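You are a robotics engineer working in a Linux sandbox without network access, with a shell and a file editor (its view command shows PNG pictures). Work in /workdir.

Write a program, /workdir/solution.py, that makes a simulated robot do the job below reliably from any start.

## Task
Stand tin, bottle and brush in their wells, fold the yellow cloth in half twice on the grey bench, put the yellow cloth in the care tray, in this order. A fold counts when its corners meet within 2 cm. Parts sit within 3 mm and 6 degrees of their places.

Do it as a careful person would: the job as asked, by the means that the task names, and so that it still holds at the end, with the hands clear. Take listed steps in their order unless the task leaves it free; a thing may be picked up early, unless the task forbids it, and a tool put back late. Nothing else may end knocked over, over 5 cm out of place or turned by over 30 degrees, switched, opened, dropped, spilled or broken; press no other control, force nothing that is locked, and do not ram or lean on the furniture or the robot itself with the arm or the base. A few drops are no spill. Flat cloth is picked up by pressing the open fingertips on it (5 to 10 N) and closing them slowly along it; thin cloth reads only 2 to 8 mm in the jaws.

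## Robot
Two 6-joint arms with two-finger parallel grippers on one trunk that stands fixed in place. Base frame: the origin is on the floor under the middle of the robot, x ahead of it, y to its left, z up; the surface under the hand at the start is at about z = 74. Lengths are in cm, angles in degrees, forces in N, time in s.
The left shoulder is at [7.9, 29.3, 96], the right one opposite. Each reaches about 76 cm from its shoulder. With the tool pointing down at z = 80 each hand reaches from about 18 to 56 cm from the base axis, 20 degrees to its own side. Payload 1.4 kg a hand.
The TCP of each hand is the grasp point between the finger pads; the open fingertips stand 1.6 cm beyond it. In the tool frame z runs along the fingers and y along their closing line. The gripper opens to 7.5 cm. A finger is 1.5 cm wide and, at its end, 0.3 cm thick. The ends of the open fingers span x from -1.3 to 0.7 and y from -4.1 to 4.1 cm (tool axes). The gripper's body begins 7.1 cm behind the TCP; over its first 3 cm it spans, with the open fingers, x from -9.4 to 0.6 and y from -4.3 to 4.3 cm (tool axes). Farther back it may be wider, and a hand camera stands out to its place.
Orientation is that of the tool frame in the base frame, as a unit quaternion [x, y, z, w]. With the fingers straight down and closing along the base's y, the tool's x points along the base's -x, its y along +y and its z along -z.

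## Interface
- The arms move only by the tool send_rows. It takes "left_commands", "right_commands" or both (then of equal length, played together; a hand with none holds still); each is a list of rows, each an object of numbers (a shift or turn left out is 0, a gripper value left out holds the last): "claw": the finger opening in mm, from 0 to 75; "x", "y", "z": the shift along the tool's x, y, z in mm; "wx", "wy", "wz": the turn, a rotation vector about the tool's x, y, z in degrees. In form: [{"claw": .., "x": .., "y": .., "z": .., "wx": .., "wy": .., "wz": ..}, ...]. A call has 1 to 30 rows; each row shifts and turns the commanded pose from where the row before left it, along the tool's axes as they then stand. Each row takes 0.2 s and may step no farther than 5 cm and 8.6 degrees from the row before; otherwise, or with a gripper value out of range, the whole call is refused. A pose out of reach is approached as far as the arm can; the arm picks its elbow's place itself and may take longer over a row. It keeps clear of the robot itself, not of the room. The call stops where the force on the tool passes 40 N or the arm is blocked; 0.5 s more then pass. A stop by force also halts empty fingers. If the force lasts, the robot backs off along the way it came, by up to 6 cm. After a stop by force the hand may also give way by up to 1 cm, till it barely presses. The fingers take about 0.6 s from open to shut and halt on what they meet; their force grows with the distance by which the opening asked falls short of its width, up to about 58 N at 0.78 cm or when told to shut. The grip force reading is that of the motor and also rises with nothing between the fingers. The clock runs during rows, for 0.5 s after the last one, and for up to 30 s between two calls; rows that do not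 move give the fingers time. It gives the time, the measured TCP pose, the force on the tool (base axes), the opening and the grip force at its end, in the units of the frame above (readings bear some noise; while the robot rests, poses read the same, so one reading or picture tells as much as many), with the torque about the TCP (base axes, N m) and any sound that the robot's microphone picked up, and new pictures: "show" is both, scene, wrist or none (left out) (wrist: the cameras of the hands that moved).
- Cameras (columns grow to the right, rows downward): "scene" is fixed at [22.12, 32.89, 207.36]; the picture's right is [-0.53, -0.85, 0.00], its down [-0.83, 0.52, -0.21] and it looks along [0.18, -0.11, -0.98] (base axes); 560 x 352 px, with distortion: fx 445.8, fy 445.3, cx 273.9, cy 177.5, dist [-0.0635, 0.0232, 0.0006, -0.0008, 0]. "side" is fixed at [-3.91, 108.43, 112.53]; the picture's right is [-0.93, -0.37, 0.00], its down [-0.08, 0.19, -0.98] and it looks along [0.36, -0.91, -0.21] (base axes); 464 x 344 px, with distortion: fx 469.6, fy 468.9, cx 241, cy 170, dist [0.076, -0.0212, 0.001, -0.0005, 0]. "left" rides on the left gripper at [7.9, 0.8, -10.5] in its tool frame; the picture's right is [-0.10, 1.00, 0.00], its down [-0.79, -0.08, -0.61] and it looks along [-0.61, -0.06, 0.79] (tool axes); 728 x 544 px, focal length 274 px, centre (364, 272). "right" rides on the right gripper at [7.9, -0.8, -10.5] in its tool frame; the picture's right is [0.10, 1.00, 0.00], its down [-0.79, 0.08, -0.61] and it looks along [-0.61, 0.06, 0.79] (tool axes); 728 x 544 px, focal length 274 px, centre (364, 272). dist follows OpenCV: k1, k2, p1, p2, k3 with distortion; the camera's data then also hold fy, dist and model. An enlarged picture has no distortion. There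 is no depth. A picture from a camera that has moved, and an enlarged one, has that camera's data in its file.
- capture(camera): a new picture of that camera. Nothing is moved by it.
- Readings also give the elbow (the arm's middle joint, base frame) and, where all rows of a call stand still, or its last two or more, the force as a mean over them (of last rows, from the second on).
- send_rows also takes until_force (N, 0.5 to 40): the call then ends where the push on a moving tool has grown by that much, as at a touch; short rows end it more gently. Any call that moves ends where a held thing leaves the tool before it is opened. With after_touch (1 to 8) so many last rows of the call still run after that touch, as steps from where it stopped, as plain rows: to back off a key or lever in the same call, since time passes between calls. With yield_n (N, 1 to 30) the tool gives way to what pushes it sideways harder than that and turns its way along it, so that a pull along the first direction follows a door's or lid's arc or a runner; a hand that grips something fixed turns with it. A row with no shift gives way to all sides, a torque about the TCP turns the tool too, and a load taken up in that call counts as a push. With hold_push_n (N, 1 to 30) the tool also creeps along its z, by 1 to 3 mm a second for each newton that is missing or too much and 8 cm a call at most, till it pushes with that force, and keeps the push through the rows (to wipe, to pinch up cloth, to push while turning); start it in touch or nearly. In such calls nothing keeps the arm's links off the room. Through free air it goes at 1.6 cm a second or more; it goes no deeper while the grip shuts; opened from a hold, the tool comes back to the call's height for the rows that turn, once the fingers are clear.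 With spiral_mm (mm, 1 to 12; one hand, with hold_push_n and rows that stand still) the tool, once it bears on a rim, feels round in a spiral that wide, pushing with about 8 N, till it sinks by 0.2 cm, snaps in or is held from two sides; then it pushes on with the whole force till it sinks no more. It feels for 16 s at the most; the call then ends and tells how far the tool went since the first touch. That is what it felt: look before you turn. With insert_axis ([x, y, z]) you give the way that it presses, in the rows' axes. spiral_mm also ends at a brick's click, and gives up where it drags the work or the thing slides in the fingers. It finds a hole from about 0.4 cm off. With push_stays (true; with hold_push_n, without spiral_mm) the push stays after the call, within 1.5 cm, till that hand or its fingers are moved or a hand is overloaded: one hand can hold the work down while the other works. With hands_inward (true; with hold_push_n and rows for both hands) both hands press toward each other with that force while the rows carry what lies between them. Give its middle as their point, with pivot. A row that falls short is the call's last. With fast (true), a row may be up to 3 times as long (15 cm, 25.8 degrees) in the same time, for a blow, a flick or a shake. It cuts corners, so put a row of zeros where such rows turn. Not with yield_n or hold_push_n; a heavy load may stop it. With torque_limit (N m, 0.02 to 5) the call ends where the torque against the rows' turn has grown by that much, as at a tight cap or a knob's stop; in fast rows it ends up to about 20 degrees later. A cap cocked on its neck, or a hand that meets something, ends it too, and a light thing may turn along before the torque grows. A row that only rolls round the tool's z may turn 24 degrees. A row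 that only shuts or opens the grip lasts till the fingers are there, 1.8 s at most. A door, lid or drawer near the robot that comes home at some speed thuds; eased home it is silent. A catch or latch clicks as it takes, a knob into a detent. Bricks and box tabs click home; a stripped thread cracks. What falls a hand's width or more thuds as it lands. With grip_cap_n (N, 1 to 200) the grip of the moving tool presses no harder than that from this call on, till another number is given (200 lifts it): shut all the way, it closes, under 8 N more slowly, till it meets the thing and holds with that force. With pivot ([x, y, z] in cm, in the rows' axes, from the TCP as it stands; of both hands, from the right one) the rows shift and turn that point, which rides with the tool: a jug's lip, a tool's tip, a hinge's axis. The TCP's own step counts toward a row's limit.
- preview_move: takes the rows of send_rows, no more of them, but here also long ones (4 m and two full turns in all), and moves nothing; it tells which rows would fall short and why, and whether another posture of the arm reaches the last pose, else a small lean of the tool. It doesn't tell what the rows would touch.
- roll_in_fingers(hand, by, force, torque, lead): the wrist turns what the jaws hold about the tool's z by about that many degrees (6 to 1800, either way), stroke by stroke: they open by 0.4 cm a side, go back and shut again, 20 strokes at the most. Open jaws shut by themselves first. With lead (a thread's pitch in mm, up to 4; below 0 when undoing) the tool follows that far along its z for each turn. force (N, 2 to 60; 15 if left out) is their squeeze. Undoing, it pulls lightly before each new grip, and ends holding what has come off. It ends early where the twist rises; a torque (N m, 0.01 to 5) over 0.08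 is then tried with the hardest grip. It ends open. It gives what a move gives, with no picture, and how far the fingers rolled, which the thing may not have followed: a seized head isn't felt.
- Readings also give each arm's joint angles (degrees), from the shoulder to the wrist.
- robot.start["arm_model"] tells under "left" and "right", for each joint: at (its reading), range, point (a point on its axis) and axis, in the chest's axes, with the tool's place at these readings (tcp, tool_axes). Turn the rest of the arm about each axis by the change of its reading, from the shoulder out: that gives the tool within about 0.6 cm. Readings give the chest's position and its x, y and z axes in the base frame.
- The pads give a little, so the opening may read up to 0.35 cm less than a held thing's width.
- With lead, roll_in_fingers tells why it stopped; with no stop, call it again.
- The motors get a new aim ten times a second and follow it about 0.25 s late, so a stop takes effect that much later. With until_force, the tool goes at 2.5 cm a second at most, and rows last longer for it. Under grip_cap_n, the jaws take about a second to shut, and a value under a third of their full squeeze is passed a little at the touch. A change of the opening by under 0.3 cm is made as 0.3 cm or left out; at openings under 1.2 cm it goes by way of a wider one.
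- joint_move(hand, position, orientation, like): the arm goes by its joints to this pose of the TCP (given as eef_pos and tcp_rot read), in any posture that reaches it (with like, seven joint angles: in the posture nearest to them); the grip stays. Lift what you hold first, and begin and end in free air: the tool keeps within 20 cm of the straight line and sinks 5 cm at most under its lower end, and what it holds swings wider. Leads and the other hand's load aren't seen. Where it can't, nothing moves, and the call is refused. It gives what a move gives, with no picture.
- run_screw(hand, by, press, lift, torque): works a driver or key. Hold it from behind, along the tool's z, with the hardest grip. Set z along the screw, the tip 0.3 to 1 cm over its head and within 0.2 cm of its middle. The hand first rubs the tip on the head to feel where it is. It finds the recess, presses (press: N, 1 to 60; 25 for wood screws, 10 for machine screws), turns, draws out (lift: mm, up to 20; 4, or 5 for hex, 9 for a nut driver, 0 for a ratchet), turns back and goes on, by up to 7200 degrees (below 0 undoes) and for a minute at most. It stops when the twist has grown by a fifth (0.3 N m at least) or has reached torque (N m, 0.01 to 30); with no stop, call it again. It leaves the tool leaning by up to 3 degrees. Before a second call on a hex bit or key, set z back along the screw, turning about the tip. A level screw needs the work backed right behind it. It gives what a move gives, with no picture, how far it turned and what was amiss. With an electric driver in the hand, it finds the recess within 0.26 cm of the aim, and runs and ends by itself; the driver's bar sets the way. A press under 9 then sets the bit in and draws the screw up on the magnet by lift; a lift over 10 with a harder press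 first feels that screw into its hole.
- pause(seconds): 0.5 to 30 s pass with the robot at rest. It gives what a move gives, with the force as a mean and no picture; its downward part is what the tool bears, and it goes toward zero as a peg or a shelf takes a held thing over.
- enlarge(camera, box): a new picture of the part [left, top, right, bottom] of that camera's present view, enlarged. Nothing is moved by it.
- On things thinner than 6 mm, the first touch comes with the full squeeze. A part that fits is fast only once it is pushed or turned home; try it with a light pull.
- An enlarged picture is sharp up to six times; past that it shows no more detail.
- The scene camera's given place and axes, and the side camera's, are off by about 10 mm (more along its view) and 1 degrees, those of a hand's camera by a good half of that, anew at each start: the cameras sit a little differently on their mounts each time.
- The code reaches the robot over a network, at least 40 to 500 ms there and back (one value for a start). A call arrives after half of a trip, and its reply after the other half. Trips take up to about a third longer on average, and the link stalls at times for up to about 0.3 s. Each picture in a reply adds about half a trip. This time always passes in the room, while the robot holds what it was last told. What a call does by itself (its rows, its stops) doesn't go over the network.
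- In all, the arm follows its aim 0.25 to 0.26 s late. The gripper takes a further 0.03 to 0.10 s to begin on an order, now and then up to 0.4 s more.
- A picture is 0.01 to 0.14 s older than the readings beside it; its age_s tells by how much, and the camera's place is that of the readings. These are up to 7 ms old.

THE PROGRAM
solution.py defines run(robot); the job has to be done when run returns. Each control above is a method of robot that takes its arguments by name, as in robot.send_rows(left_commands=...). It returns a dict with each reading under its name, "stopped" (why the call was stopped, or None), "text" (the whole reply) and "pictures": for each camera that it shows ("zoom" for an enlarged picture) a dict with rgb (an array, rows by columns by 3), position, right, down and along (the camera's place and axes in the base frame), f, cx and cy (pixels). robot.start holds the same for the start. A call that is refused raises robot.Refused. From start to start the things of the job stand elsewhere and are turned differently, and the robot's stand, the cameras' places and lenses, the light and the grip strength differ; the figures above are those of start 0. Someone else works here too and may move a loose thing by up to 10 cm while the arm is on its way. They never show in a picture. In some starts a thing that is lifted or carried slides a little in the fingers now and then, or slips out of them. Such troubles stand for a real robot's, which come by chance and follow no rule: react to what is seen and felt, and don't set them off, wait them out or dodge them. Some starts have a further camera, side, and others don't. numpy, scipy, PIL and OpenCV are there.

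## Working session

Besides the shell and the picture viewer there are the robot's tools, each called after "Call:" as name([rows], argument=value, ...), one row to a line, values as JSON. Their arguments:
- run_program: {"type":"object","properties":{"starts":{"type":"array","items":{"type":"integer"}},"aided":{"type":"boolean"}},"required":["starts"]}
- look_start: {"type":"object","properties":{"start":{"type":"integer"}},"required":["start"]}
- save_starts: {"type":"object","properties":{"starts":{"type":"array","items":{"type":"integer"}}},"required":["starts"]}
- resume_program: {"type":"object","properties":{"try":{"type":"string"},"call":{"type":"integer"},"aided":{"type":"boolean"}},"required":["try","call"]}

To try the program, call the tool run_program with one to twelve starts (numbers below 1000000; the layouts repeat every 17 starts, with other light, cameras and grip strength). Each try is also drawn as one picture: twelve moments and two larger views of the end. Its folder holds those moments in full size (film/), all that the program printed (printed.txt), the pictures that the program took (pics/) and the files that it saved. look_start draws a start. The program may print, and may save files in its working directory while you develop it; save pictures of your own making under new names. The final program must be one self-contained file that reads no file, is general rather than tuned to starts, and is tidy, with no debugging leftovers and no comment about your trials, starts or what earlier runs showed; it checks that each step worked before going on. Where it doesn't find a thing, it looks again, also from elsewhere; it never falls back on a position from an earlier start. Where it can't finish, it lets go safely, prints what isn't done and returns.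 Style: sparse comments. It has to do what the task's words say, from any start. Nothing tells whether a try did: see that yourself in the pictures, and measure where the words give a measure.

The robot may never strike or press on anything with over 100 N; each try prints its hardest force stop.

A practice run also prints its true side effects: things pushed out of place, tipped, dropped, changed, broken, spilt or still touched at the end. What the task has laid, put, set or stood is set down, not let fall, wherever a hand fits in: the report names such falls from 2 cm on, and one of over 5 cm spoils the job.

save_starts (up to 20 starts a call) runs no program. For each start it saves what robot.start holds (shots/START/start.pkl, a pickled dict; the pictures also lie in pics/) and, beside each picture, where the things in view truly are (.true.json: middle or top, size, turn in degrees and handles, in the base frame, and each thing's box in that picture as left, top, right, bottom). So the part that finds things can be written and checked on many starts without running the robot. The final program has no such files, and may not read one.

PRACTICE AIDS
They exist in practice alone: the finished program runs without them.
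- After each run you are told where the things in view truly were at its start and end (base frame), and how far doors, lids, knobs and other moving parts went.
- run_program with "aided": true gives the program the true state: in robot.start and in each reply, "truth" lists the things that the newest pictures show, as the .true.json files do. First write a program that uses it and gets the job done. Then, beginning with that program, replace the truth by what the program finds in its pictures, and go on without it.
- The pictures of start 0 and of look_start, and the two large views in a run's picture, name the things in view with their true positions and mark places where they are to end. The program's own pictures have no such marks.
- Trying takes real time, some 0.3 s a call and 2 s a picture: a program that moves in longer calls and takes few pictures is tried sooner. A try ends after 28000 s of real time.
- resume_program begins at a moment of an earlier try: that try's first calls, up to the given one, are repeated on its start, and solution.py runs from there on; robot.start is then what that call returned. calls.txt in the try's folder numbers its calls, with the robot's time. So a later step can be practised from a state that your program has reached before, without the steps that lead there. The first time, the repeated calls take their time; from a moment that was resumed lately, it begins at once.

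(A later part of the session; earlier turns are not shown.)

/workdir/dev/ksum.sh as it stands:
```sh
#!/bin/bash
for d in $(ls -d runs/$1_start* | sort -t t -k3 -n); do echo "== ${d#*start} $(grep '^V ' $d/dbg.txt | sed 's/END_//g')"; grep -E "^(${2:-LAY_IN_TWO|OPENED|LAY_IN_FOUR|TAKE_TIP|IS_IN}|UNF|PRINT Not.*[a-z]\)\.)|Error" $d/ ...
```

```bash
cd /workdir; dev/ksum.sh 061 "LAY_IN_TWO|SHUT|HANG|FOLD_AGAIN|TAKE_TIP|TAKE_CREASE|IS_IN" | cut -c1-120
```

```text
== 0 V CARRY=tip PAT_RIDGES=0 BRUSH=steep
TWO 0.3 -0.4 0.5 0.5 0.1 0.4
SHUT 0.43 true 10.4 -12.3 -12.4 10.7 x -7.2 -7.5 -8.1 -7.6 seen 10.6 -12.1
HANG 0.36 z -11.4 -12.7 -13.8 -11.1 y 1.7 -0.5 0.3 1.2 x -4.8 -7.4 -6.7 -6.7
FOLD_AGAIN RB 2.2 2.9 -0.9 LB 1.4 0.7 -0.6 LT 3.3 1.2 0.0 max 3.7
TIP False 5.23 RB 2.2 2.9 -0.9 LB 1.4 0.7 -0.6 LT 3.3 1.2 0.0 max 3.7
TIP False 5.18 RB 2.2 2.9 -0.9 LB 1.4 0.7 -0.6 LT 3.3 1.2 0.0 max 3.7
TIP False 5.23 RB 2.2 2.9 -0.9 LB 1.4 0.7 -0.6 LT 3.3 1.2 0.0 max 3.7
PRINT Not done put the cloth in the tray the folded cloth could not be picked up.
== 1 V CARRY=tow PAT_RIDGES=1 BRUSH=steep
TWO 0.8 0.1 0.3 0.3 0.3 0.2
SHUT 0.45 true 11.2 -11.9 -12.7 11.4 x -7.3 -7.8 -7.4 -7.7 seen 11.1 -12.1
HANG 0.29 z -11.7 -12.8 -13.9 -12.8 y 0.1 -1.1 -3.2 -0.7 x -6.0 -7.0 -4.3 -5.3
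FOLD_AGAIN RB 3.2 -0.4 -0.5 LB 1.4 1.0 0.6 LT 0.7 0.2 0.2 max 3.3
CREASE 0.39 RB 4.3 1.1 -0.5 LB 1.8 1.3 -0.5 LT 1.2 0.3 -0.4 max 4.5
TRAY RB 4.1 4.2 -0.4 LB 2.1 1.3 -0.4 LT 1.6 0.4 -0.2 max 5.9 at -6.9 13.6 0.8
== 2 V CARRY=hang PAT_RIDGES=0 BRUSH=steep
TWO 0.4 -0.5 0.3 0.5 -0.1 0.2
SHUT 0.79 true 11.5 -12.2 -13.6 12.4 x -6.9 -7.2 -7.0 -7.1 seen 11.4 -13.3
HANG 0.28 z -10.5 -12.6 -14.4 -13.1 y 1.2 -4.6 -3.4 0.2 x -5.3 -5.4 -4.6 -4.4
FOLD_AGAIN RB 4.5 -0.5 -0.7 LB 3.3 1.9 0.5 LT 2.2 0.1 -0.5 max 4.6
CREASE 0.35 RB 4.6 0.3 -0.6 LB 2.9 2.1 0.5 LT 2.3 -0.1 -0.3 max 4.6
HANG 0.35 z -11.4 -13.2 -15.0 -13.6 y 1.7 3.4 1.7 3.0 x -4.9 -7.0 -3.6 -3.5
TRAY RB 2.0 2.5 -0.9 LB 3.1 0.2 -0.5 LT 1.4 -3.0 -0.5 max 5.5 at -7.8 14.5 1.1
== 3 V CARRY=tip PAT_RIDGES=1 BRUSH=steep
TWO 0.4 -0.1 0.4 0.1 0.2 0.3
SHUT 0.53 true 10.6 -11.2 -11.4 10.6 x -7.7 -8.7 -8.5 -7.6 seen 10.4 -10.8
HANG 0.31 z -11.1 -12.2 -13.6 -10.3 y -0.5 -3.8 -1.6 -1.7 x -5.8 -6.7 -5.7 -6.7
FOLD_AGAIN RB 4.3 1.3 0.0 LB 0.4 -0.0 0.2 LT 1.2 0.9 0.6 max 4.5
TIP False 5.21 RB 4.3 1.3 0.0 LB 0.4 -0.0 0.2 LT 1.2 0.9 0.6 max 4.5
TIP 0.45 RB 4.1 1.9 0.0 LB 0.3 -0.0 0.2 LT 0.9 0.9 0.6 max 4.5
TRAY False RB 3.1 2.8 0.0 LB 1.0 -0.6 0.2 LT 1.5 0.5 0.5 max 4.2 at -8.0 11.3 0.9
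PRINT Not done put the cloth in the tray the cloth does not lie within the tray.
== 4 V CARRY=tow PAT_RIDGES=0 BRUSH=steep
TWO 0.4 -0.2 0.3 0.6 0.2 0.2
SHUT 0.74 true 10.9 -9.8 -10.2 11.1 x -7.2 -9.6 -10.1 -7.7 seen False
HANG 0.68 z -12.2 -13.7 -14.0 -14.0 y 2.0 -1.4 -7.0 2.4 x -5.0 -6.4 -1.3 -2.5
PRINT Not done fold the cloth a second time put the cloth in the tray the cloth was not seen lying as it should.
== 5 V CARRY=hang PAT_RIDGES=1 BRUSH=steep
TWO 0.4 -0.4 0.4 0.4 0.2 0.4
SHUT 0.32 true 10.2 -11.2 -11.4 10.5 x -8.0 -8.6 -8.6 -7.8 seen 10.2 -10.8
HANG 0.32 z -10.9 -12.2 -13.7 -10.3 y 1.4 -1.3 -0.1 1.3 x -7.1 -7.6 -6.3 -7.8
FOLD_AGAIN RB 2.8 0.4 0.0 LB 0.6 0.2 0.1 LT 1.2 0.7 0.4 max 2.8
CREASE 0.36 RB 3.5 2.5 -0.2 LB 0.8 -0.4 0.1 LT 0.9 -1.2 0.3 max 4.5
HANG 0.36 z -11.9 -13.4 -14.1 -12.5 y 1.6 2.8 1.7 1.5 x -1.3 -4.4 1.2 -1.9
TRAY RB 4.8 2.5 -0.6 LB 1.9 -0.4 -0.4 LT 2.3 -0.6 0.0 max 5.4 at -5.4 13.8 1.1
== 6 V CARRY=tip PAT_RIDGES=0 BRUSH=flat
TWO 0.5 -0.3 0.3 0.3 0.3 0.2
SHUT 0.44 true 10.2 -10.5 -11.5 10.5 x -7.6 -8.5 -8.3 -8.1 seen False
HANG 0.41 z -10.9 -8.6 -13.8 -10.9 y 3.0 -2.4 0.6 3.5 x -4.4 -8.1 -4.9 -5.7
PRINT Not done fold the cloth a second time put the cloth in the tray the cloth was not seen lying as it should.
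== 7 V CARRY=tow PAT_RIDGES=1 BRUSH=flat
TWO 0.6 -0.4 0.4 0.5 0.1 0.2
SHUT 0.34 true 11.3 -10.6 -11.3 11.9 x -6.7 -8.3 -7.8 -7.0 seen 11.7 -11.1
HANG 0.34 z -11.6 -9.7 -10.4 -12.4 y 2.7 -3.6 0.1 2.8 x -4.2 -7.8 -8.0 -4.6
FOLD_AGAIN RB 2.1 2.6 -0.6 LB 5.2 6.1 -0.6 LT 5.6 5.8 -0.4 max 8.1
CREASE 0.38 RB 1.4 2.8 -0.3 LB 2.8 7.3 -0.3 LT 3.2 7.0 -0.1 max 7.9
TRAY RB 0.5 1.1 0.1 LB 2.9 4.1 0.0 LT 3.6 3.7 0.2 max 5.2 at -7.0 11.5 0.8
== 9 V CARRY=hang PAT_RIDGES=0 BRUSH=flat
TWO -0.1 -0.4 0.5 0.5 -0.1 0.2
SHUT 0.36 true 11.5 -10.1 -11.3 11.9 x -6.1 -8.9 -8.3 -6.0 seen 11.8 -10.7
HANG 0.32 z -11.2 -11.7 -14.2 -12.5 y 3.9 -2.5 0.7 3.1 x -5.2 -5.7 -2.3 -4.7
FOLD_AGAIN RB 4.8 3.9 0.0 LB 1.4 3.4 0.0 LT 1.0 2.7 0.4 max 6.2
CREASE 0.34 RB 5.4 3.4 -0.3 LB 2.1 3.1 -0.3 LT 1.7 2.4 0.2 max 6.4
HANG 0.34 z -11.6 -11.8 -14.2 -13.1 y 2.8 0.4 0.7 2.4 x -4.6 -6.5 -0.7 -3.7
TRAY RB 5.8 3.4 -0.7 LB 2.8 2.4 -0.8 LT 1.9 1.3 -0.4 max 6.8 at -5.2 14.0 1.0
== 12 V CARRY=tip PAT_RIDGES=1 BRUSH=flat
TWO 1.2 -1.5 1.9 -0.1 0.8 0.2
SHUT 0.3 true 10.9 -8.8 -10.9 12.1 x -5.7 -9.7 -9.3 -6.7 seen 11.8 -9.9
HANG 0.3 z -9.8 -11.2 -13.7 -11.4 y 1.9 -3.1 0.0 -0.3 x -6.3 -5.8 -5.3 -6.8
FOLD_AGAIN RB 4.0 4.4 -0.1 LB 1.4 2.3 -0.1 LT 2.1 1.3 1.5 max 5.9
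TIP 0.33 RB 3.8 4.3 -0.2 LB 1.4 1.9 -0.2 LT 2.1 0.9 1.5 max 5.7
TRAY RB 5.4 3.8 -1.0 LB 3.4 1.0 -1.0 LT 4.0 0.2 0.8 max 6.7 at -6.6 14.3 1.4
== 14 V CARRY=tow PAT_RIDGES=0 BRUSH=flat
TWO 0.4 -0.3 0.3 0.3 0.3 0.1
SHUT 0.84 true 10.7 -11.3 -11.8 10.9 x -7.6 -8.2 -8.5 -8.0 seen 10.7 -10.7
HANG 0.78 z -12.1 -13.7 -14.0 -13.5 y 1.6 -3.0 -1.3 1.3 x -4.4 -4.9 -4.8 -4.5
FOLD_AGAIN RB 2.5 0.3 -1.4 LB 2.6 2.2 -0.9 LT 2.3 1.1 -0.5 max 3.5
CREASE 0.36 RB 3.6 0.4 -1.7 LB 2.9 1.5 -0.9 LT 3.2 0.2 -0.8 max 4.0
TRAY RB 1.9 2.4 -1.9 LB 3.5 0.3 -1.5 LT 4.6 -0.6 -1.3 max 4.8 at -6.9 14.2 1.4
== 16 V CARRY=hang PAT_RIDGES=1 BRUSH=flat
TWO -0.1 -0.3 0.4 0.4 -0.1 0.1
SHUT 0.34 true 11.2 -11.8 -12.1 11.6 x -7.2 -7.4 -7.4 -6.6 seen 11.3 -11.6
HANG 0.34 z -11.1 -11.4 -12.6 -12.7 y 3.5 -1.9 -1.1 2.2 x -6.0 -6.9 -6.2 -4.6
FOLD_AGAIN RB 2.1 3.3 -0.4 LB 3.0 4.4 -0.4 LT 1.6 3.5 -0.4 max 5.3
CREASE 0.35 RB 1.9 3.1 -0.7 LB 2.7 4.1 -0.7 LT 1.5 3.1 -0.7 max 5.0
HANG 0.35 z -12.4 -12.6 -13.3 -13.3 y 2.1 0.1 1.8 2.3 x -4.1 -4.2 -3.6 -2.6
TRAY RB 1.1 1.9 0.0 LB 1.5 2.0 0.1 LT -0.2 1.0 0.1 max 2.5 at -4.7 13.6 0.8
```

```bash
cd /workdir && wc -l src/*.py && cat src/i_folding.py
```

```text
  103 src/a_geometry.py
  161 src/b_pictures.py
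   73 src/c_tray.py
  205 src/d_arm.py
  207 src/e_rig.py
  120 src/f_parts.py
  265 src/g_handling.py
   87 src/h_cloth.py
  474 src/i_folding.py
   56 src/j_job.py
 1751 total
# ---------------------------------------------------------------- handling the cloth

AHEAD, LEFT = np.eye(3)[:2]
CLOTH_HELD = 0.09


class Press:
    """Hands that bear on the bench with a steady force."""

    def __init__(self, rig, poses, force):
        self.rig, self.poses, self.force = rig, dict(poses), force
        rig.move({arm: [shifted(pose, 1.3 * UP)] for arm, pose in poses.items()})
        rig.settle(list(poses), 0.15, 0.5, 3)
        rig.move({arm: [shifted(pose, 0.2 * UP)] for arm, pose in poses.items()}, step=0.5, rest=2)
        self.aims = {arm: arm.aim for arm in poses}
        for _ in range(7):
            if all(abs(force - arm.force[2]) < 1.3 for arm in poses):
                break
            self.adjust(0.0)
            rig.play({arm: [aim] * 3 for arm, aim in self.aims.items()})

    def adjust(self, gain):
        """Corrects the force, and takes out a share of what the fingertips trail behind."""
        for arm, pose in self.poses.items():
            down = np.clip((self.force - arm.force[2]) / 14, -0.3, 0.35)
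            # A leaning hand would skid forward as it is pressed down.
            back = -1.6 * down * (arm.force[2] > 2.0) * pose[:3, 2]
            aside = (back + gain * (tip_of(pose) - tip_of(arm.pose))) * [1, 1, 0]
            self.aims[arm] = shifted(self.aims[arm], aside - down * UP)

    def glide(self, shifts, shares, openings=None):
        aims = {arm: [shifted(self.aims[arm], share * shift) for share in shares] for arm, shift in shifts.items()}
        for arm, shift in shifts.items():
            self.aims[arm], self.poses[arm] = aims[arm][-1], shifted(self.poses[arm], shares[-1] * shift)
        self.rig.play(aims, None if openings is None else dict.fromkeys(aims, openings))

    def follow(self, paths):
        aims = {}
        for arm, path in paths.items():
            lead = self.aims[arm] @ inverse(arm.as_read(self.poses[arm]))
            aims[arm] = [lead @ arm.as_read(pose) for pose in path + path[-1:]]
            self.aims[arm], self.poses[arm] = aims[arm][-1], path[-1]
        self.rig.play(aims)

    def anchor(self):
        self.poses = {arm: tip_pose(tip_of(arm.pose), pose[:3, :3]) for arm, pose in self.poses.items()}

    def shut(self, inward, lead=0.0):
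        """Closes the fingers slowly: the inner ones stay, and the outer ones sweep in, led against their friction."""
        self.anchor()
        self.aims = {arm: shifted(self.aims[arm], lead * way) for arm, way in inward.items()}
        openings = np.arange(max(arm.opening for arm in inward) - 0.35, 1.25, -0.35)
        for first in range(0, len(openings), 5):
            part = list(openings[first:first + 5])
            self.adjust(0.7)
            self.glide({arm: 0.175 * (way - abs(self.poses[arm][2, 1]) * UP) for arm, way in inward.items()},
                       range(1, len(part) + 1), openings=part)
        self.adjust(0.7)
        self.rig.play({arm: [aim] * 4 for arm, aim in self.aims.items()}, dict.fromkeys(inward, [0]), grip_cap_n=200)

    def rise(self, height):
        self.anchor()
        for arm, pose in self.poses.items():
            arm.goal = arm.as_read(pose)
        self.rig.move({arm: [shifted(pose, height * UP)] for arm, pose in self.poses.items()}, step=0.8)


def hover(rig, poses, height, opening):
    """Brings empty hands above these poses."""
    for arm, pose in poses.items():
        change = change_of(arm.pose[:3, 3], pose @ inverse(arm.pose))
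        if norm(change[3:5]) > 12 or norm(change[:3]) > 50:
            if tip_of(arm.pose)[2] < BENCH + 7:
                rig.move({arm: [raised(arm, arm.pose, 9)]})
            rig.jump(arm, raised(arm, pose, max(height, 14)))
    rig.move({arm: [raised(arm, pose, height)] for arm, pose in poses.items()}, opening=opening)


def look_at(rig, arm, points, yaw=0.0, lowest=14):
    """Looks down on these points from as close by as shows them all."""
    middle, ahead = on_bench(np.mean(points, 0)), np.r_[heading(yaw), 0]
    inward = unit(on_bench(arm.foot) - middle)
    for height, lean, short, back in itertools.product(range(lowest, 30, 3), range(0, 31, 10), (0, 4, 8, 12), range(0, 21, 2)):
        pose = tip_pose(middle + height * UP - back * ahead + short * inward, pointing(yaw, lean))
        right, down, along = apply(inverse(pose @ arm.camera_on_tool), points).T
        if (np.abs(right) < 1.25 * along).all() and (np.abs(down + 0.35 * along) < 0.6 * along).all() and arm.reaches(pose):
            hover(rig, {arm: pose}, height, 0)
            return rig.look(arm)
    raise Unfinished("the %s hand cannot look at the cloth" % arm.name)


def see_sheet(rig, arm, middle, length, width, within=3.0, ahead=0.0):
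    """Finds the cloth near a place from above, as a sheet of about this size."""
    for spare in (3, 5, 9):
        corners = np.mgrid[-1:2:2, -1:2:2, 0:1].reshape(3, -1).T * [width / 2 + spare, length / 2 + spare, 0]
        for outline in cloth_patches(look_at(rig, arm, apply(flat(*middle[:2], ahead), corners), ahead), 0.4)[:1]:
            sheet = Sheet(outline, ahead)
            if sheet.measures(length, width, within):
                return sheet
            middle = sheet.middle
    raise Unfinished("the cloth was not seen lying as it should")


def find_edge(rig, guess, outward, doubt, yaw):
    """A point on the bench's edge near a guess, seen by the left hand from afar and then from close by."""
    along = np.cross(UP, outward)
    for turned, height in ((0, 14), (15, 20), (-15, 17)):
        edge = bench_edge(look_at(rig, rig.left, [guess - doubt * outward, guess + doubt * outward], yaw + turned, height),
                          guess - 14 * along, guess + 14 * along, doubt)
        if edge:
            point = edge[0]
            close = bench_edge(look_at(rig, rig.left, [np.maximum(point, (26, 0, 0))], yaw, 5), point - 10 * along, point + 10 * along, 3.5)
            return (close or edge)[0]
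    raise Unfinished("the bench's edge was not found")


def find_cloth(rig, ahead=0.0):
    """The open cloth, from the scene camera or else from the left hand."""
    for arm in rig.arms:
        park(rig, arm)
    for attempt in range(3):
        if attempt < 2:
            view = rig.overview(on_bench([48, 22]), 42 + 15 * attempt)
        else:
            view = look_at(rig, rig.left, [on_bench([20, 22]), on_bench([70, 22])])
        for outline in cloth_patches(view):
            sheet = Sheet(outline, ahead)
            if sheet.length > 20 and sheet.measures(sheet.width, sheet.length, 6):
                return sheet
    raise Unfinished("the cloth was not found lying open")


def pressing_path(arm, points, angles):
    """Poses with the fingertips at these points, turned by these angles, that lean least to be in reach."""
    yaw = arm.toward(points.mean(0)) - angles.mean()
    for lean, turned in itertools.product(range(10, 41, 5), (0, -15, 15)):
        poses = [tip_pose(point, pointing(yaw + turned + angle, lean)) for point, angle in zip(points, angles)]
        if all(arm.reaches(pose, 0.6) for pose in (poses[0], poses[len(poses) // 2], poses[-1])):
            return poses
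    return None


def steer_cloth(rig, sheet, middle, angle):
    """Turns the open cloth and slides it toward this middle, between two fingertips that keep it taut."""
    shares = np.linspace(0, 1, 4 * int(max(abs(angle) / 11, norm(middle - sheet.middle) / 3) + 1) + 1)
    # While the cloth lies askew, its corners need more room.
    askew = np.abs(np.sin(2 * np.radians(bearing(sheet.far) + shares * angle)))
    middles = middle + askew[:, None] * np.array([1.5, 3.5, 0])
    middles += (sheet.middle - middles[0]) * (1 - shares[:, None]) ** 1.5
    for radius, apart, spoke in itertools.product((13, 10), (180, 160, 140), (70, 60, 80, 50, 90, 40, 100)):
        paths = {}
        for arm, first in zip(rig.arms, (spoke + 90 - apart / 2, spoke + 90 + apart / 2)):
            spokes = np.c_[heading(first + (shares - 0.5) * angle).T, 0 * shares]
            paths[arm] = pressing_path(arm, middles + (radius + TAUT * shares[:, None]) * spokes, shares * angle)
        if all(paths.values()):
            break
    else:
        raise Unfinished("the cloth lies out of reach")
    poses = {arm: path[0] for arm, path in paths.items()}
    hover(rig, poses, 3, 0)
    press = Press(rig, poses, PUSH)
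    for first in range(1, len(shares) + 1, 4):
        press.adjust(0.5)
        press.follow({arm: (path[first:first + 4] + path[-1:] * 3)[:4] for arm, path in paths.items()})
    press.rise(6)


TAUT, PUSH = 0.5, 4


def square_cloth(rig, middle, angle):
    """Turns the open cloth by about this angle, so that it lies square to the robot around this middle."""
    for attempt in range(6):
        sheet = find_cloth(rig, -angle)
        angle = -bearing(sheet.far)
        if abs(angle) < 5 + attempt and norm(sheet.middle - middle) < 3 + attempt / 2:
            break
        step = angle / np.ceil(abs(angle) / STEP + 0.01)
        steer_cloth(rig, sheet, middle, step)
        angle -= step
    return sheet


STEP = 56


def scoop_pose(arm, edge, inward, yaw, depth, thickness, leans):
    """One fingertip on the bench just outside an edge of the cloth, and the other this deep on the cloth."""
    middle = on_bench(edge, thickness / 2) + (depth - 0.7) / 2 * inward
    tilt = turn(np.degrees(thickness / (depth + 0.7)) * np.cross(inward, UP))
    for margin, lean in itertools.product((1.0, 0.4), leans):
        pose = tip_pose(middle, tilt @ pointing(yaw, lean))
        if all(arm.reaches(shifted(pose, ahead * inward + height * UP), margin) for ahead in (0, 2) for height in (-0.5, 4)):
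            return pose
    raise Unfinished("the cloth is out of the %s arm's reach" % arm.name)


def let_cloth_go(rig, inward, opening=4.0):
    """Opens the outer fingers, which lays the held edge out flat, and lifts the hands."""
    openings = [1.3] + list(np.arange(1.8, opening + 0.1, 0.5))
    widths = openings + openings[-1:] * 3
    rig.play({arm: [shifted(arm.aim, -width / 2 * way) for width in widths] for arm, way in inward.items()},
             dict.fromkeys(inward, openings))
    paths = {}
    for arm, way in inward.items():
        pose = shifted(arm.as_true(arm.goal, arm.errors), -opening / 2 * way)
        arm.goal, paths[arm] = arm.as_read(pose), [raised(arm, shifted(pose, -1.5 * way), 8)]
    rig.move(paths, step=1.0)


# ---------------------------------------------------------------- the first fold

CORNER_INSET, CORNER_DEPTH, HEM, ASIDE, STRETCH = 2.3, 3.7, {"left": 3.6, "right": 3.4}, 0.0, 0.3
EXTRA, LOW = 0.0, 3.0


def take_corners(rig, corners):
    """Pinches up the cloth's near corners with hands that face each other. Returns their poses, or None."""
    def scoops():
        across = unit(corners[rig.left] - corners[rig.right])
        inward = np.cross(across, UP)
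        return inward, {arm: scoop_pose(arm, corner - arm.side * CORNER_INSET * across, inward, bearing(-arm.side * across),
                                        CORNER_DEPTH, 0.12, (10, 15, 20, 25, 30, 35, 5, 0)) for arm, corner in corners.items()}

    inward, poses = scoops()
    hover(rig, poses, 5, CORNER_DEPTH + 0.7)
    for arm in rig.arms:
        outward = unit(arm.side * np.cross(UP, inward) - inward)
        corners[arm] = cloth_corner(rig.look(arm), corners[arm], outward, 5)
        if corners[arm] is None:
            return None
    inward, poses = scoops()
    press = Press(rig, poses, 7)
    press.shut(dict.fromkeys(rig.arms, inward))
    press.rise(4)
    if min(arm.opening for arm in rig.arms) > CLOTH_HELD:
        return press.poses
    rig.move({arm: [shifted(pose, 1.2 * UP)] for arm, pose in press.poses.items()})
    let_cloth_go(rig, dict.fromkeys(rig.arms, inward))
    return None


def lay_in_two(rig, poses, place, size):
    """Lets the cloth hang, lays its lower half from this place on, and brings the held half back over it."""
    line = tip_of(poses[rig.left]) - tip_of(poses[rig.right])
    span, drop = norm(line[:2]), size - 3.0
    rotations = {arm: turn([0, 0, 90 - bearing(line)]) @ pose[:3, :3] for arm, pose in poses.items()}

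    def follow(points, way, path, **options):
        rig.move({arm: [carried(arm, rotations[arm], points[arm] + out * way + height * UP) for out, height in path]
                  for arm in rig.arms}, **options)

    points = {arm: place + arm.side * span / 2 * LEFT for arm in rig.arms}
    rig.move({arm: [raised(arm, shifted(pose, 5 * AHEAD), 15)] for arm, pose in poses.items()}, step=1.5, rest=0)
    follow(points, AHEAD, [(6, 26), (0, drop + 2.5)], step=1.5, rest=6)
    follow(points, AHEAD, [(2, drop - 0.2), (6.5, drop - 3), (17.5 + EXTRA, drop - 13.5 - EXTRA)], step=1.2, rest=0)
    corners = {arm: place + arm.side * size / 2 * LEFT for arm in rig.arms}
    way, seen = AHEAD, set()
    for stop, radius in (((10 + EXTRA, 10.5 - EXTRA / 2), 7), ((5, 6.8), 3)):
        follow(points, way, [stop], step=1.0)
        for arm in rig.arms:
            corner = cloth_corner(rig.look(arm), corners[arm], unit(arm.side * LEFT - AHEAD), radius if arm in seen else 7)
            if corner is not None:
                corners[arm] = corner
                seen.add(arm)
        across, middle = unit(corners[rig.left] - corners[rig.right]), sum(corners.values()) / 2
        way = np.cross(across, UP)
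        points = {arm: middle + (arm.side * (span + STRETCH) / 2 + ASIDE) * across + HEM[arm.name] * way for arm in rig.arms}
    if len(seen) < 2 or min(arm.opening for arm in rig.arms) < CLOTH_HELD:
        follow(points, AHEAD, [(15, 11), (drop - 5, 4), (drop - 2.5, 1.8)], step=1.2)
        let_cloth_go(rig, dict.fromkeys(rig.arms, -AHEAD))
        return None
    follow(points, way, [(2.5, max(4.3, LOW + 1.7)), (0.5, LOW + 0.6), (0, LOW)], step=1.0)
    rig.settle(rig.arms, 0.15, 1.0, 2)
    let_cloth_go(rig, dict.fromkeys(rig.arms, way))
    return middle + size / 4 * way


def fold_once(rig, place):
    """Folds the open cloth so that its edges meet at this place. Returns the strip."""
    for attempt in range(4):
        sheet = square_cloth(rig, place + 15 * AHEAD, 0 if attempt else 90)
        size = max(sheet.length, sheet.width)
        poses = take_corners(rig, dict(zip(rig.arms, sheet.corners)))
        middle = None if poses is None else lay_in_two(rig, poses, place, size)
        if middle is not None:
            park(rig, rig.right)
            return see_sheet(rig, rig.left, middle, size, size / 2)
    raise Unfinished("the cloth could not be folded once")


# ---------------------------------------------------------------- the second fold

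RIDGE, RIDGE_INSET, RIDGE_ASIDE, RIDGE_ROLL, RIDGE_FORCE = 7.4, 7.3, 0.3, 40, 10
PAT_RIDGES, PAT_DEPTH, BRUSH, DRAG = 0, 0.6, "steep", 4


def note(tag):
    pass


def pat(rig, arm, points, thickness):
    """Presses wrinkles flat at these points with the shut fingertips."""
    poses = [carried(arm, pointing(arm.toward(point)), on_bench(point, thickness)) for point in points]
    hover(rig, {arm: poses[0]}, 4, 0)
    for pose in poses:
        rig.move({arm: [shifted(pose, 2.5 * UP)]})
        rig.settle([arm], 0.25, 1.0, 1)
        rig.move({arm: [shifted(pose, height * UP) for height in (-PAT_DEPTH, -PAT_DEPTH, -PAT_DEPTH, 2.5)]}, step=0.7, rest=0)
    rig.move({arm: [shifted(poses[-1], 6 * UP)]}, rest=0)


def near_corners(view, corners, radius):
    """The strip's near left and near right corner, or None."""
    right = unit(corners[1] - corners[0])
    seen = [cloth_corner(view, corner, unit(side * right + np.cross(right, UP)), radius, 0.25) for corner, side in zip(corners, (-1, 1))]
    return None if any(corner is None for corner in seen) else np.array(seen)


def take_middle(rig, arm, corners):
    """Pinches up a ridge across the middle of the strip. Returns the tool's pose, or None."""
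    def pinch():
        right = unit(corners[1] - corners[0])
        far = np.cross(UP, right)
        return carried(arm, pointing(bearing(far)), on_bench(corners.mean(0) + RIDGE_INSET * far - RIDGE_ASIDE * right, 0.3))

    hover(rig, {arm: pinch()}, 7, RIDGE)
    rig.settle([arm], 0.2, 0.7, 2)
    corners = near_corners(rig.look(arm), corners, 3.5)
    if corners is None:
        return None
    press = Press(rig, {arm: pinch()}, RIDGE_FORCE)
    press.shut({arm: np.zeros(3)})
    right = unit(corners[1] - corners[0])
    rig.shut_seen = near_corners(rig.look(arm), corners + np.outer([1, -1], (RIDGE / 2 - 0.3) * right), 2.5)
    note("SHUT")
    press.rise(3)
    return press.poses[arm] if arm.opening > CLOTH_HELD else None


def lay_trailing(rig, arm, crease, far, drag, floor=0.0):
    """Lets the cloth hang from its held crease, and lays it down trailing, with the crease coming to this place."""
    way = np.cross(far, UP)

    def follow(path, **options):
        rig.move({arm: [carried(arm, turn(share * RIDGE_ROLL * far) @ pointing(bearing(far)),
                                crease - (back + 3.2) * way + (height + floor) * UP) for back, height, share in path]}, **options)

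    start = 12 + drag
    rig.move({arm: [raised(arm, arm.pose, 9)]}, step=1.2, rest=0)
    follow([(start, 16, 0), (start + 1, 14.5, 0)], step=1.2, rest=4)
    note("HANG")
    if BRUSH == "steep":
        follow([(start - 1, 12.3, 0), (start - 6, 9, 0.25)], step=1.0, rest=0)
    else:
        follow([(start + 0.5, 12.8, 0), (start - 4, 11, 0), (start - 7.5, 8.5, 0.25)], step=1.0, rest=0)
    follow([(start - 11, 4.5, 0.7), (max(start - 13.5, 0.5), 2.3, 1), (0, 2.0, 1)], step=1.0)
    note("LAID")
    rig.grip([arm], [1.3, 2, 2.5, 2.5, 2.5])
    follow([(-2.5, 4.5, 1), (-4, 9, 0.5)], step=1.0)


def fold_again(rig, strip, place):
    """Folds the strip by its middle, and lays it down with the crease at this place. Returns the stack."""
    arm = rig.left
    if PAT_RIDGES:
        pat(rig, arm, [corner + 2.3 * strip.far + 2 * side * strip.right for corner, side in zip(strip.corners, (1, -1))], 0.25)
    for attempt in range(4):
        if take_middle(rig, arm, strip.corners[:2]) is not None:
            lay_trailing(rig, arm, place, AHEAD, DRAG)
            return see_sheet(rig, arm, place + 7.5 * LEFT, 15, 15)
        strip = see_sheet(rig, arm, strip.middle, strip.length, strip.width)
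    raise Unfinished("the strip could not be picked up")


# ---------------------------------------------------------------- laying the cloth in the tray

TOW_HEIGHT, CARRY = 4.5, "tip"
THICK, LEAD = 0.3, 1.0
TIP_DEPTH, CURVE, TIP_FORCE, CREASE_DEPTH = 4.5, 10, 11, 4.4


def take_tip(rig, arm, stack):
    """Pinches up the corner of the stack in which its creases meet. Returns whether it is held."""
    corner, inward = stack.corners[2], -unit(stack.right + stack.far)

    def scoop():
        return scoop_pose(arm, corner, inward, bearing(inward) - 90, TIP_DEPTH, THICK, range(0, 41, 5))

    hover(rig, {arm: scoop()}, 4, TIP_DEPTH + 0.7)
    rig.settle([arm], 0.2, 0.7, 2)
    corner = cloth_corner(rig.look(arm), corner, -inward, 3.5, 0.3)
    if corner is None:
        return False
    press = Press(rig, {arm: scoop()}, TIP_FORCE)
    press.shut({arm: inward}, 0.7 * LEAD)
    press.rise(2.5)
    if arm.opening < CLOTH_HELD:
        let_cloth_go(rig, {arm: inward})
        return False
    return True


def take_crease(rig, arm, stack):
    """Pinches up the middle of the stack's second crease. Returns whether it is held."""
    point, inward = stack.corners[1] + RIDGE_INSET * stack.far, -stack.right

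    def scoop():
        return scoop_pose(arm, point, inward, bearing(stack.far), CREASE_DEPTH, 0.5, range(0, 41, 5))

    hover(rig, {arm: scoop()}, 5, CREASE_DEPTH + 0.7)
    rig.settle([arm], 0.2, 0.7, 2)
    side = fit_side(cloth_outline(rig.look(arm), 0.7), point - 6 * stack.far, point + 4 * stack.far, 2.5)
    if side is None:
        return False
    point = crossing(side, (point, inward))
    press = Press(rig, {arm: scoop()}, TIP_FORCE)
    press.shut({arm: inward}, LEAD)
    press.rise(3)
    if arm.opening < CLOTH_HELD:
        let_cloth_go(rig, {arm: inward})
        return False
    return True


def lay_in_tray(rig, stack):
    """Tows the stack by its folded corner over the tray's rim, and lays it down in the bay."""
    arm = rig.right
    park(rig, rig.left)
    for attempt in range(3):
        stack = see_sheet(rig, arm, stack.middle, stack.length, stack.width, ahead=bearing(stack.far))
        if (take_tip if CARRY == "tip" else take_crease)(rig, arm, stack):
            break
    else:
        raise Unfinished("the folded cloth could not be picked up")
    crease, far = apply(rig.tray, np.r_[CLOTH_BAY, 0] + [0, -8.3, 0]), rig.tray[:3, 0]
    if CARRY == "hang":
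        return lay_trailing(rig, arm, crease, far, 1.5, TRAY_FLOOR)
    if CARRY == "tow":
        way, here = np.cross(far, UP), tip_of(arm.pose)
        end = crease - (CREASE_DEPTH - 0.5) * way + TRAY_FLOOR * UP
        poses = [carried(arm, turn(roll * far) @ pointing(bearing(far)), end - back * way + height * UP)
                 for back, height, roll in ((19, 9, 10), (11, 7, 20), (4, 4.5, 30), (0, 2.2, RIDGE_ROLL), (-2.5, 4.5, RIDGE_ROLL), (-4, 10, 20))]
        rig.move({arm: [raised(arm, arm.pose, 6)] + poses[:4]}, step=1.2)
        note("TOWED")
        rig.grip([arm], [1.3, 2, 2.5, 2.5, 2.5])
        return rig.move({arm: poses[4:]}, step=1.0)
    change = flat(*apply(rig.tray, np.r_[CLOTH_BAY, 0])[:2], bearing(rig.tray[:3, 0])) @ inverse(flat(*stack.middle[:2], bearing(stack.far)))
    start, rotation = on_bench(tip_of(arm.pose)), change[:3, :3] @ pointing(bearing(arm.pose[:3, 1]) - 90, 10)
    way = unit(rig.tray[:3, 0] - rig.tray[:3, 1])
    end = apply(change, start) + 0.5 * way + TRAY_FLOOR * UP
    last = turn([0, 0, CURVE]) @ way
    rig.move({arm: [raised(arm, shifted(arm.pose, 0.5 * way), 4.5)]}, step=1.0, rest=0)
    path = [(13, TOW_HEIGHT), (4, 4.2), (1.5, 3.2), (0, 1.8)]
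    rig.move({arm: [carried(arm, rotation, end - back * last + height * UP) for back, height in path]}, step=1.2)
    rig.settle([arm], 0.2, 1.0, 2)
    note("TOWED")
    rig.grip([arm], [1.5, 2.5, 3, 3])
    rig.move({arm: [raised(arm, shifted(arm.pose, 0.5 * way), 14)]}, step=1.2)


def is_in_tray(rig):
    middle = apply(rig.tray, np.r_[CLOTH_BAY, 0])
    view = look_at(rig, rig.right, apply(flat(*middle[:2]), np.mgrid[-11:12:22, -11:12:22, 0:1].reshape(3, -1).T))
    tray = tray_in(rig, view)
    outline = apply(inverse(rig.tray if tray is None else tray), cloth_outline(view, 1.2))
    return len(outline) > 100 and (np.abs(outline[:, :2] - CLOTH_BAY) < 11).all()


def folding_corner(rig):
    """The near right corner of the free part of the bench, between the robot and the tray."""
    near = find_edge(rig, on_bench([27, 22]), -AHEAD, 12, -70)[0]
    rim = apply(rig.tray, rectangle(TRAY_HALF, 2)[0] @ np.eye(3)[:2])[:, 1].max()
    return on_bench([max(near + 5, 30), max(rim + 4, -3)])
```

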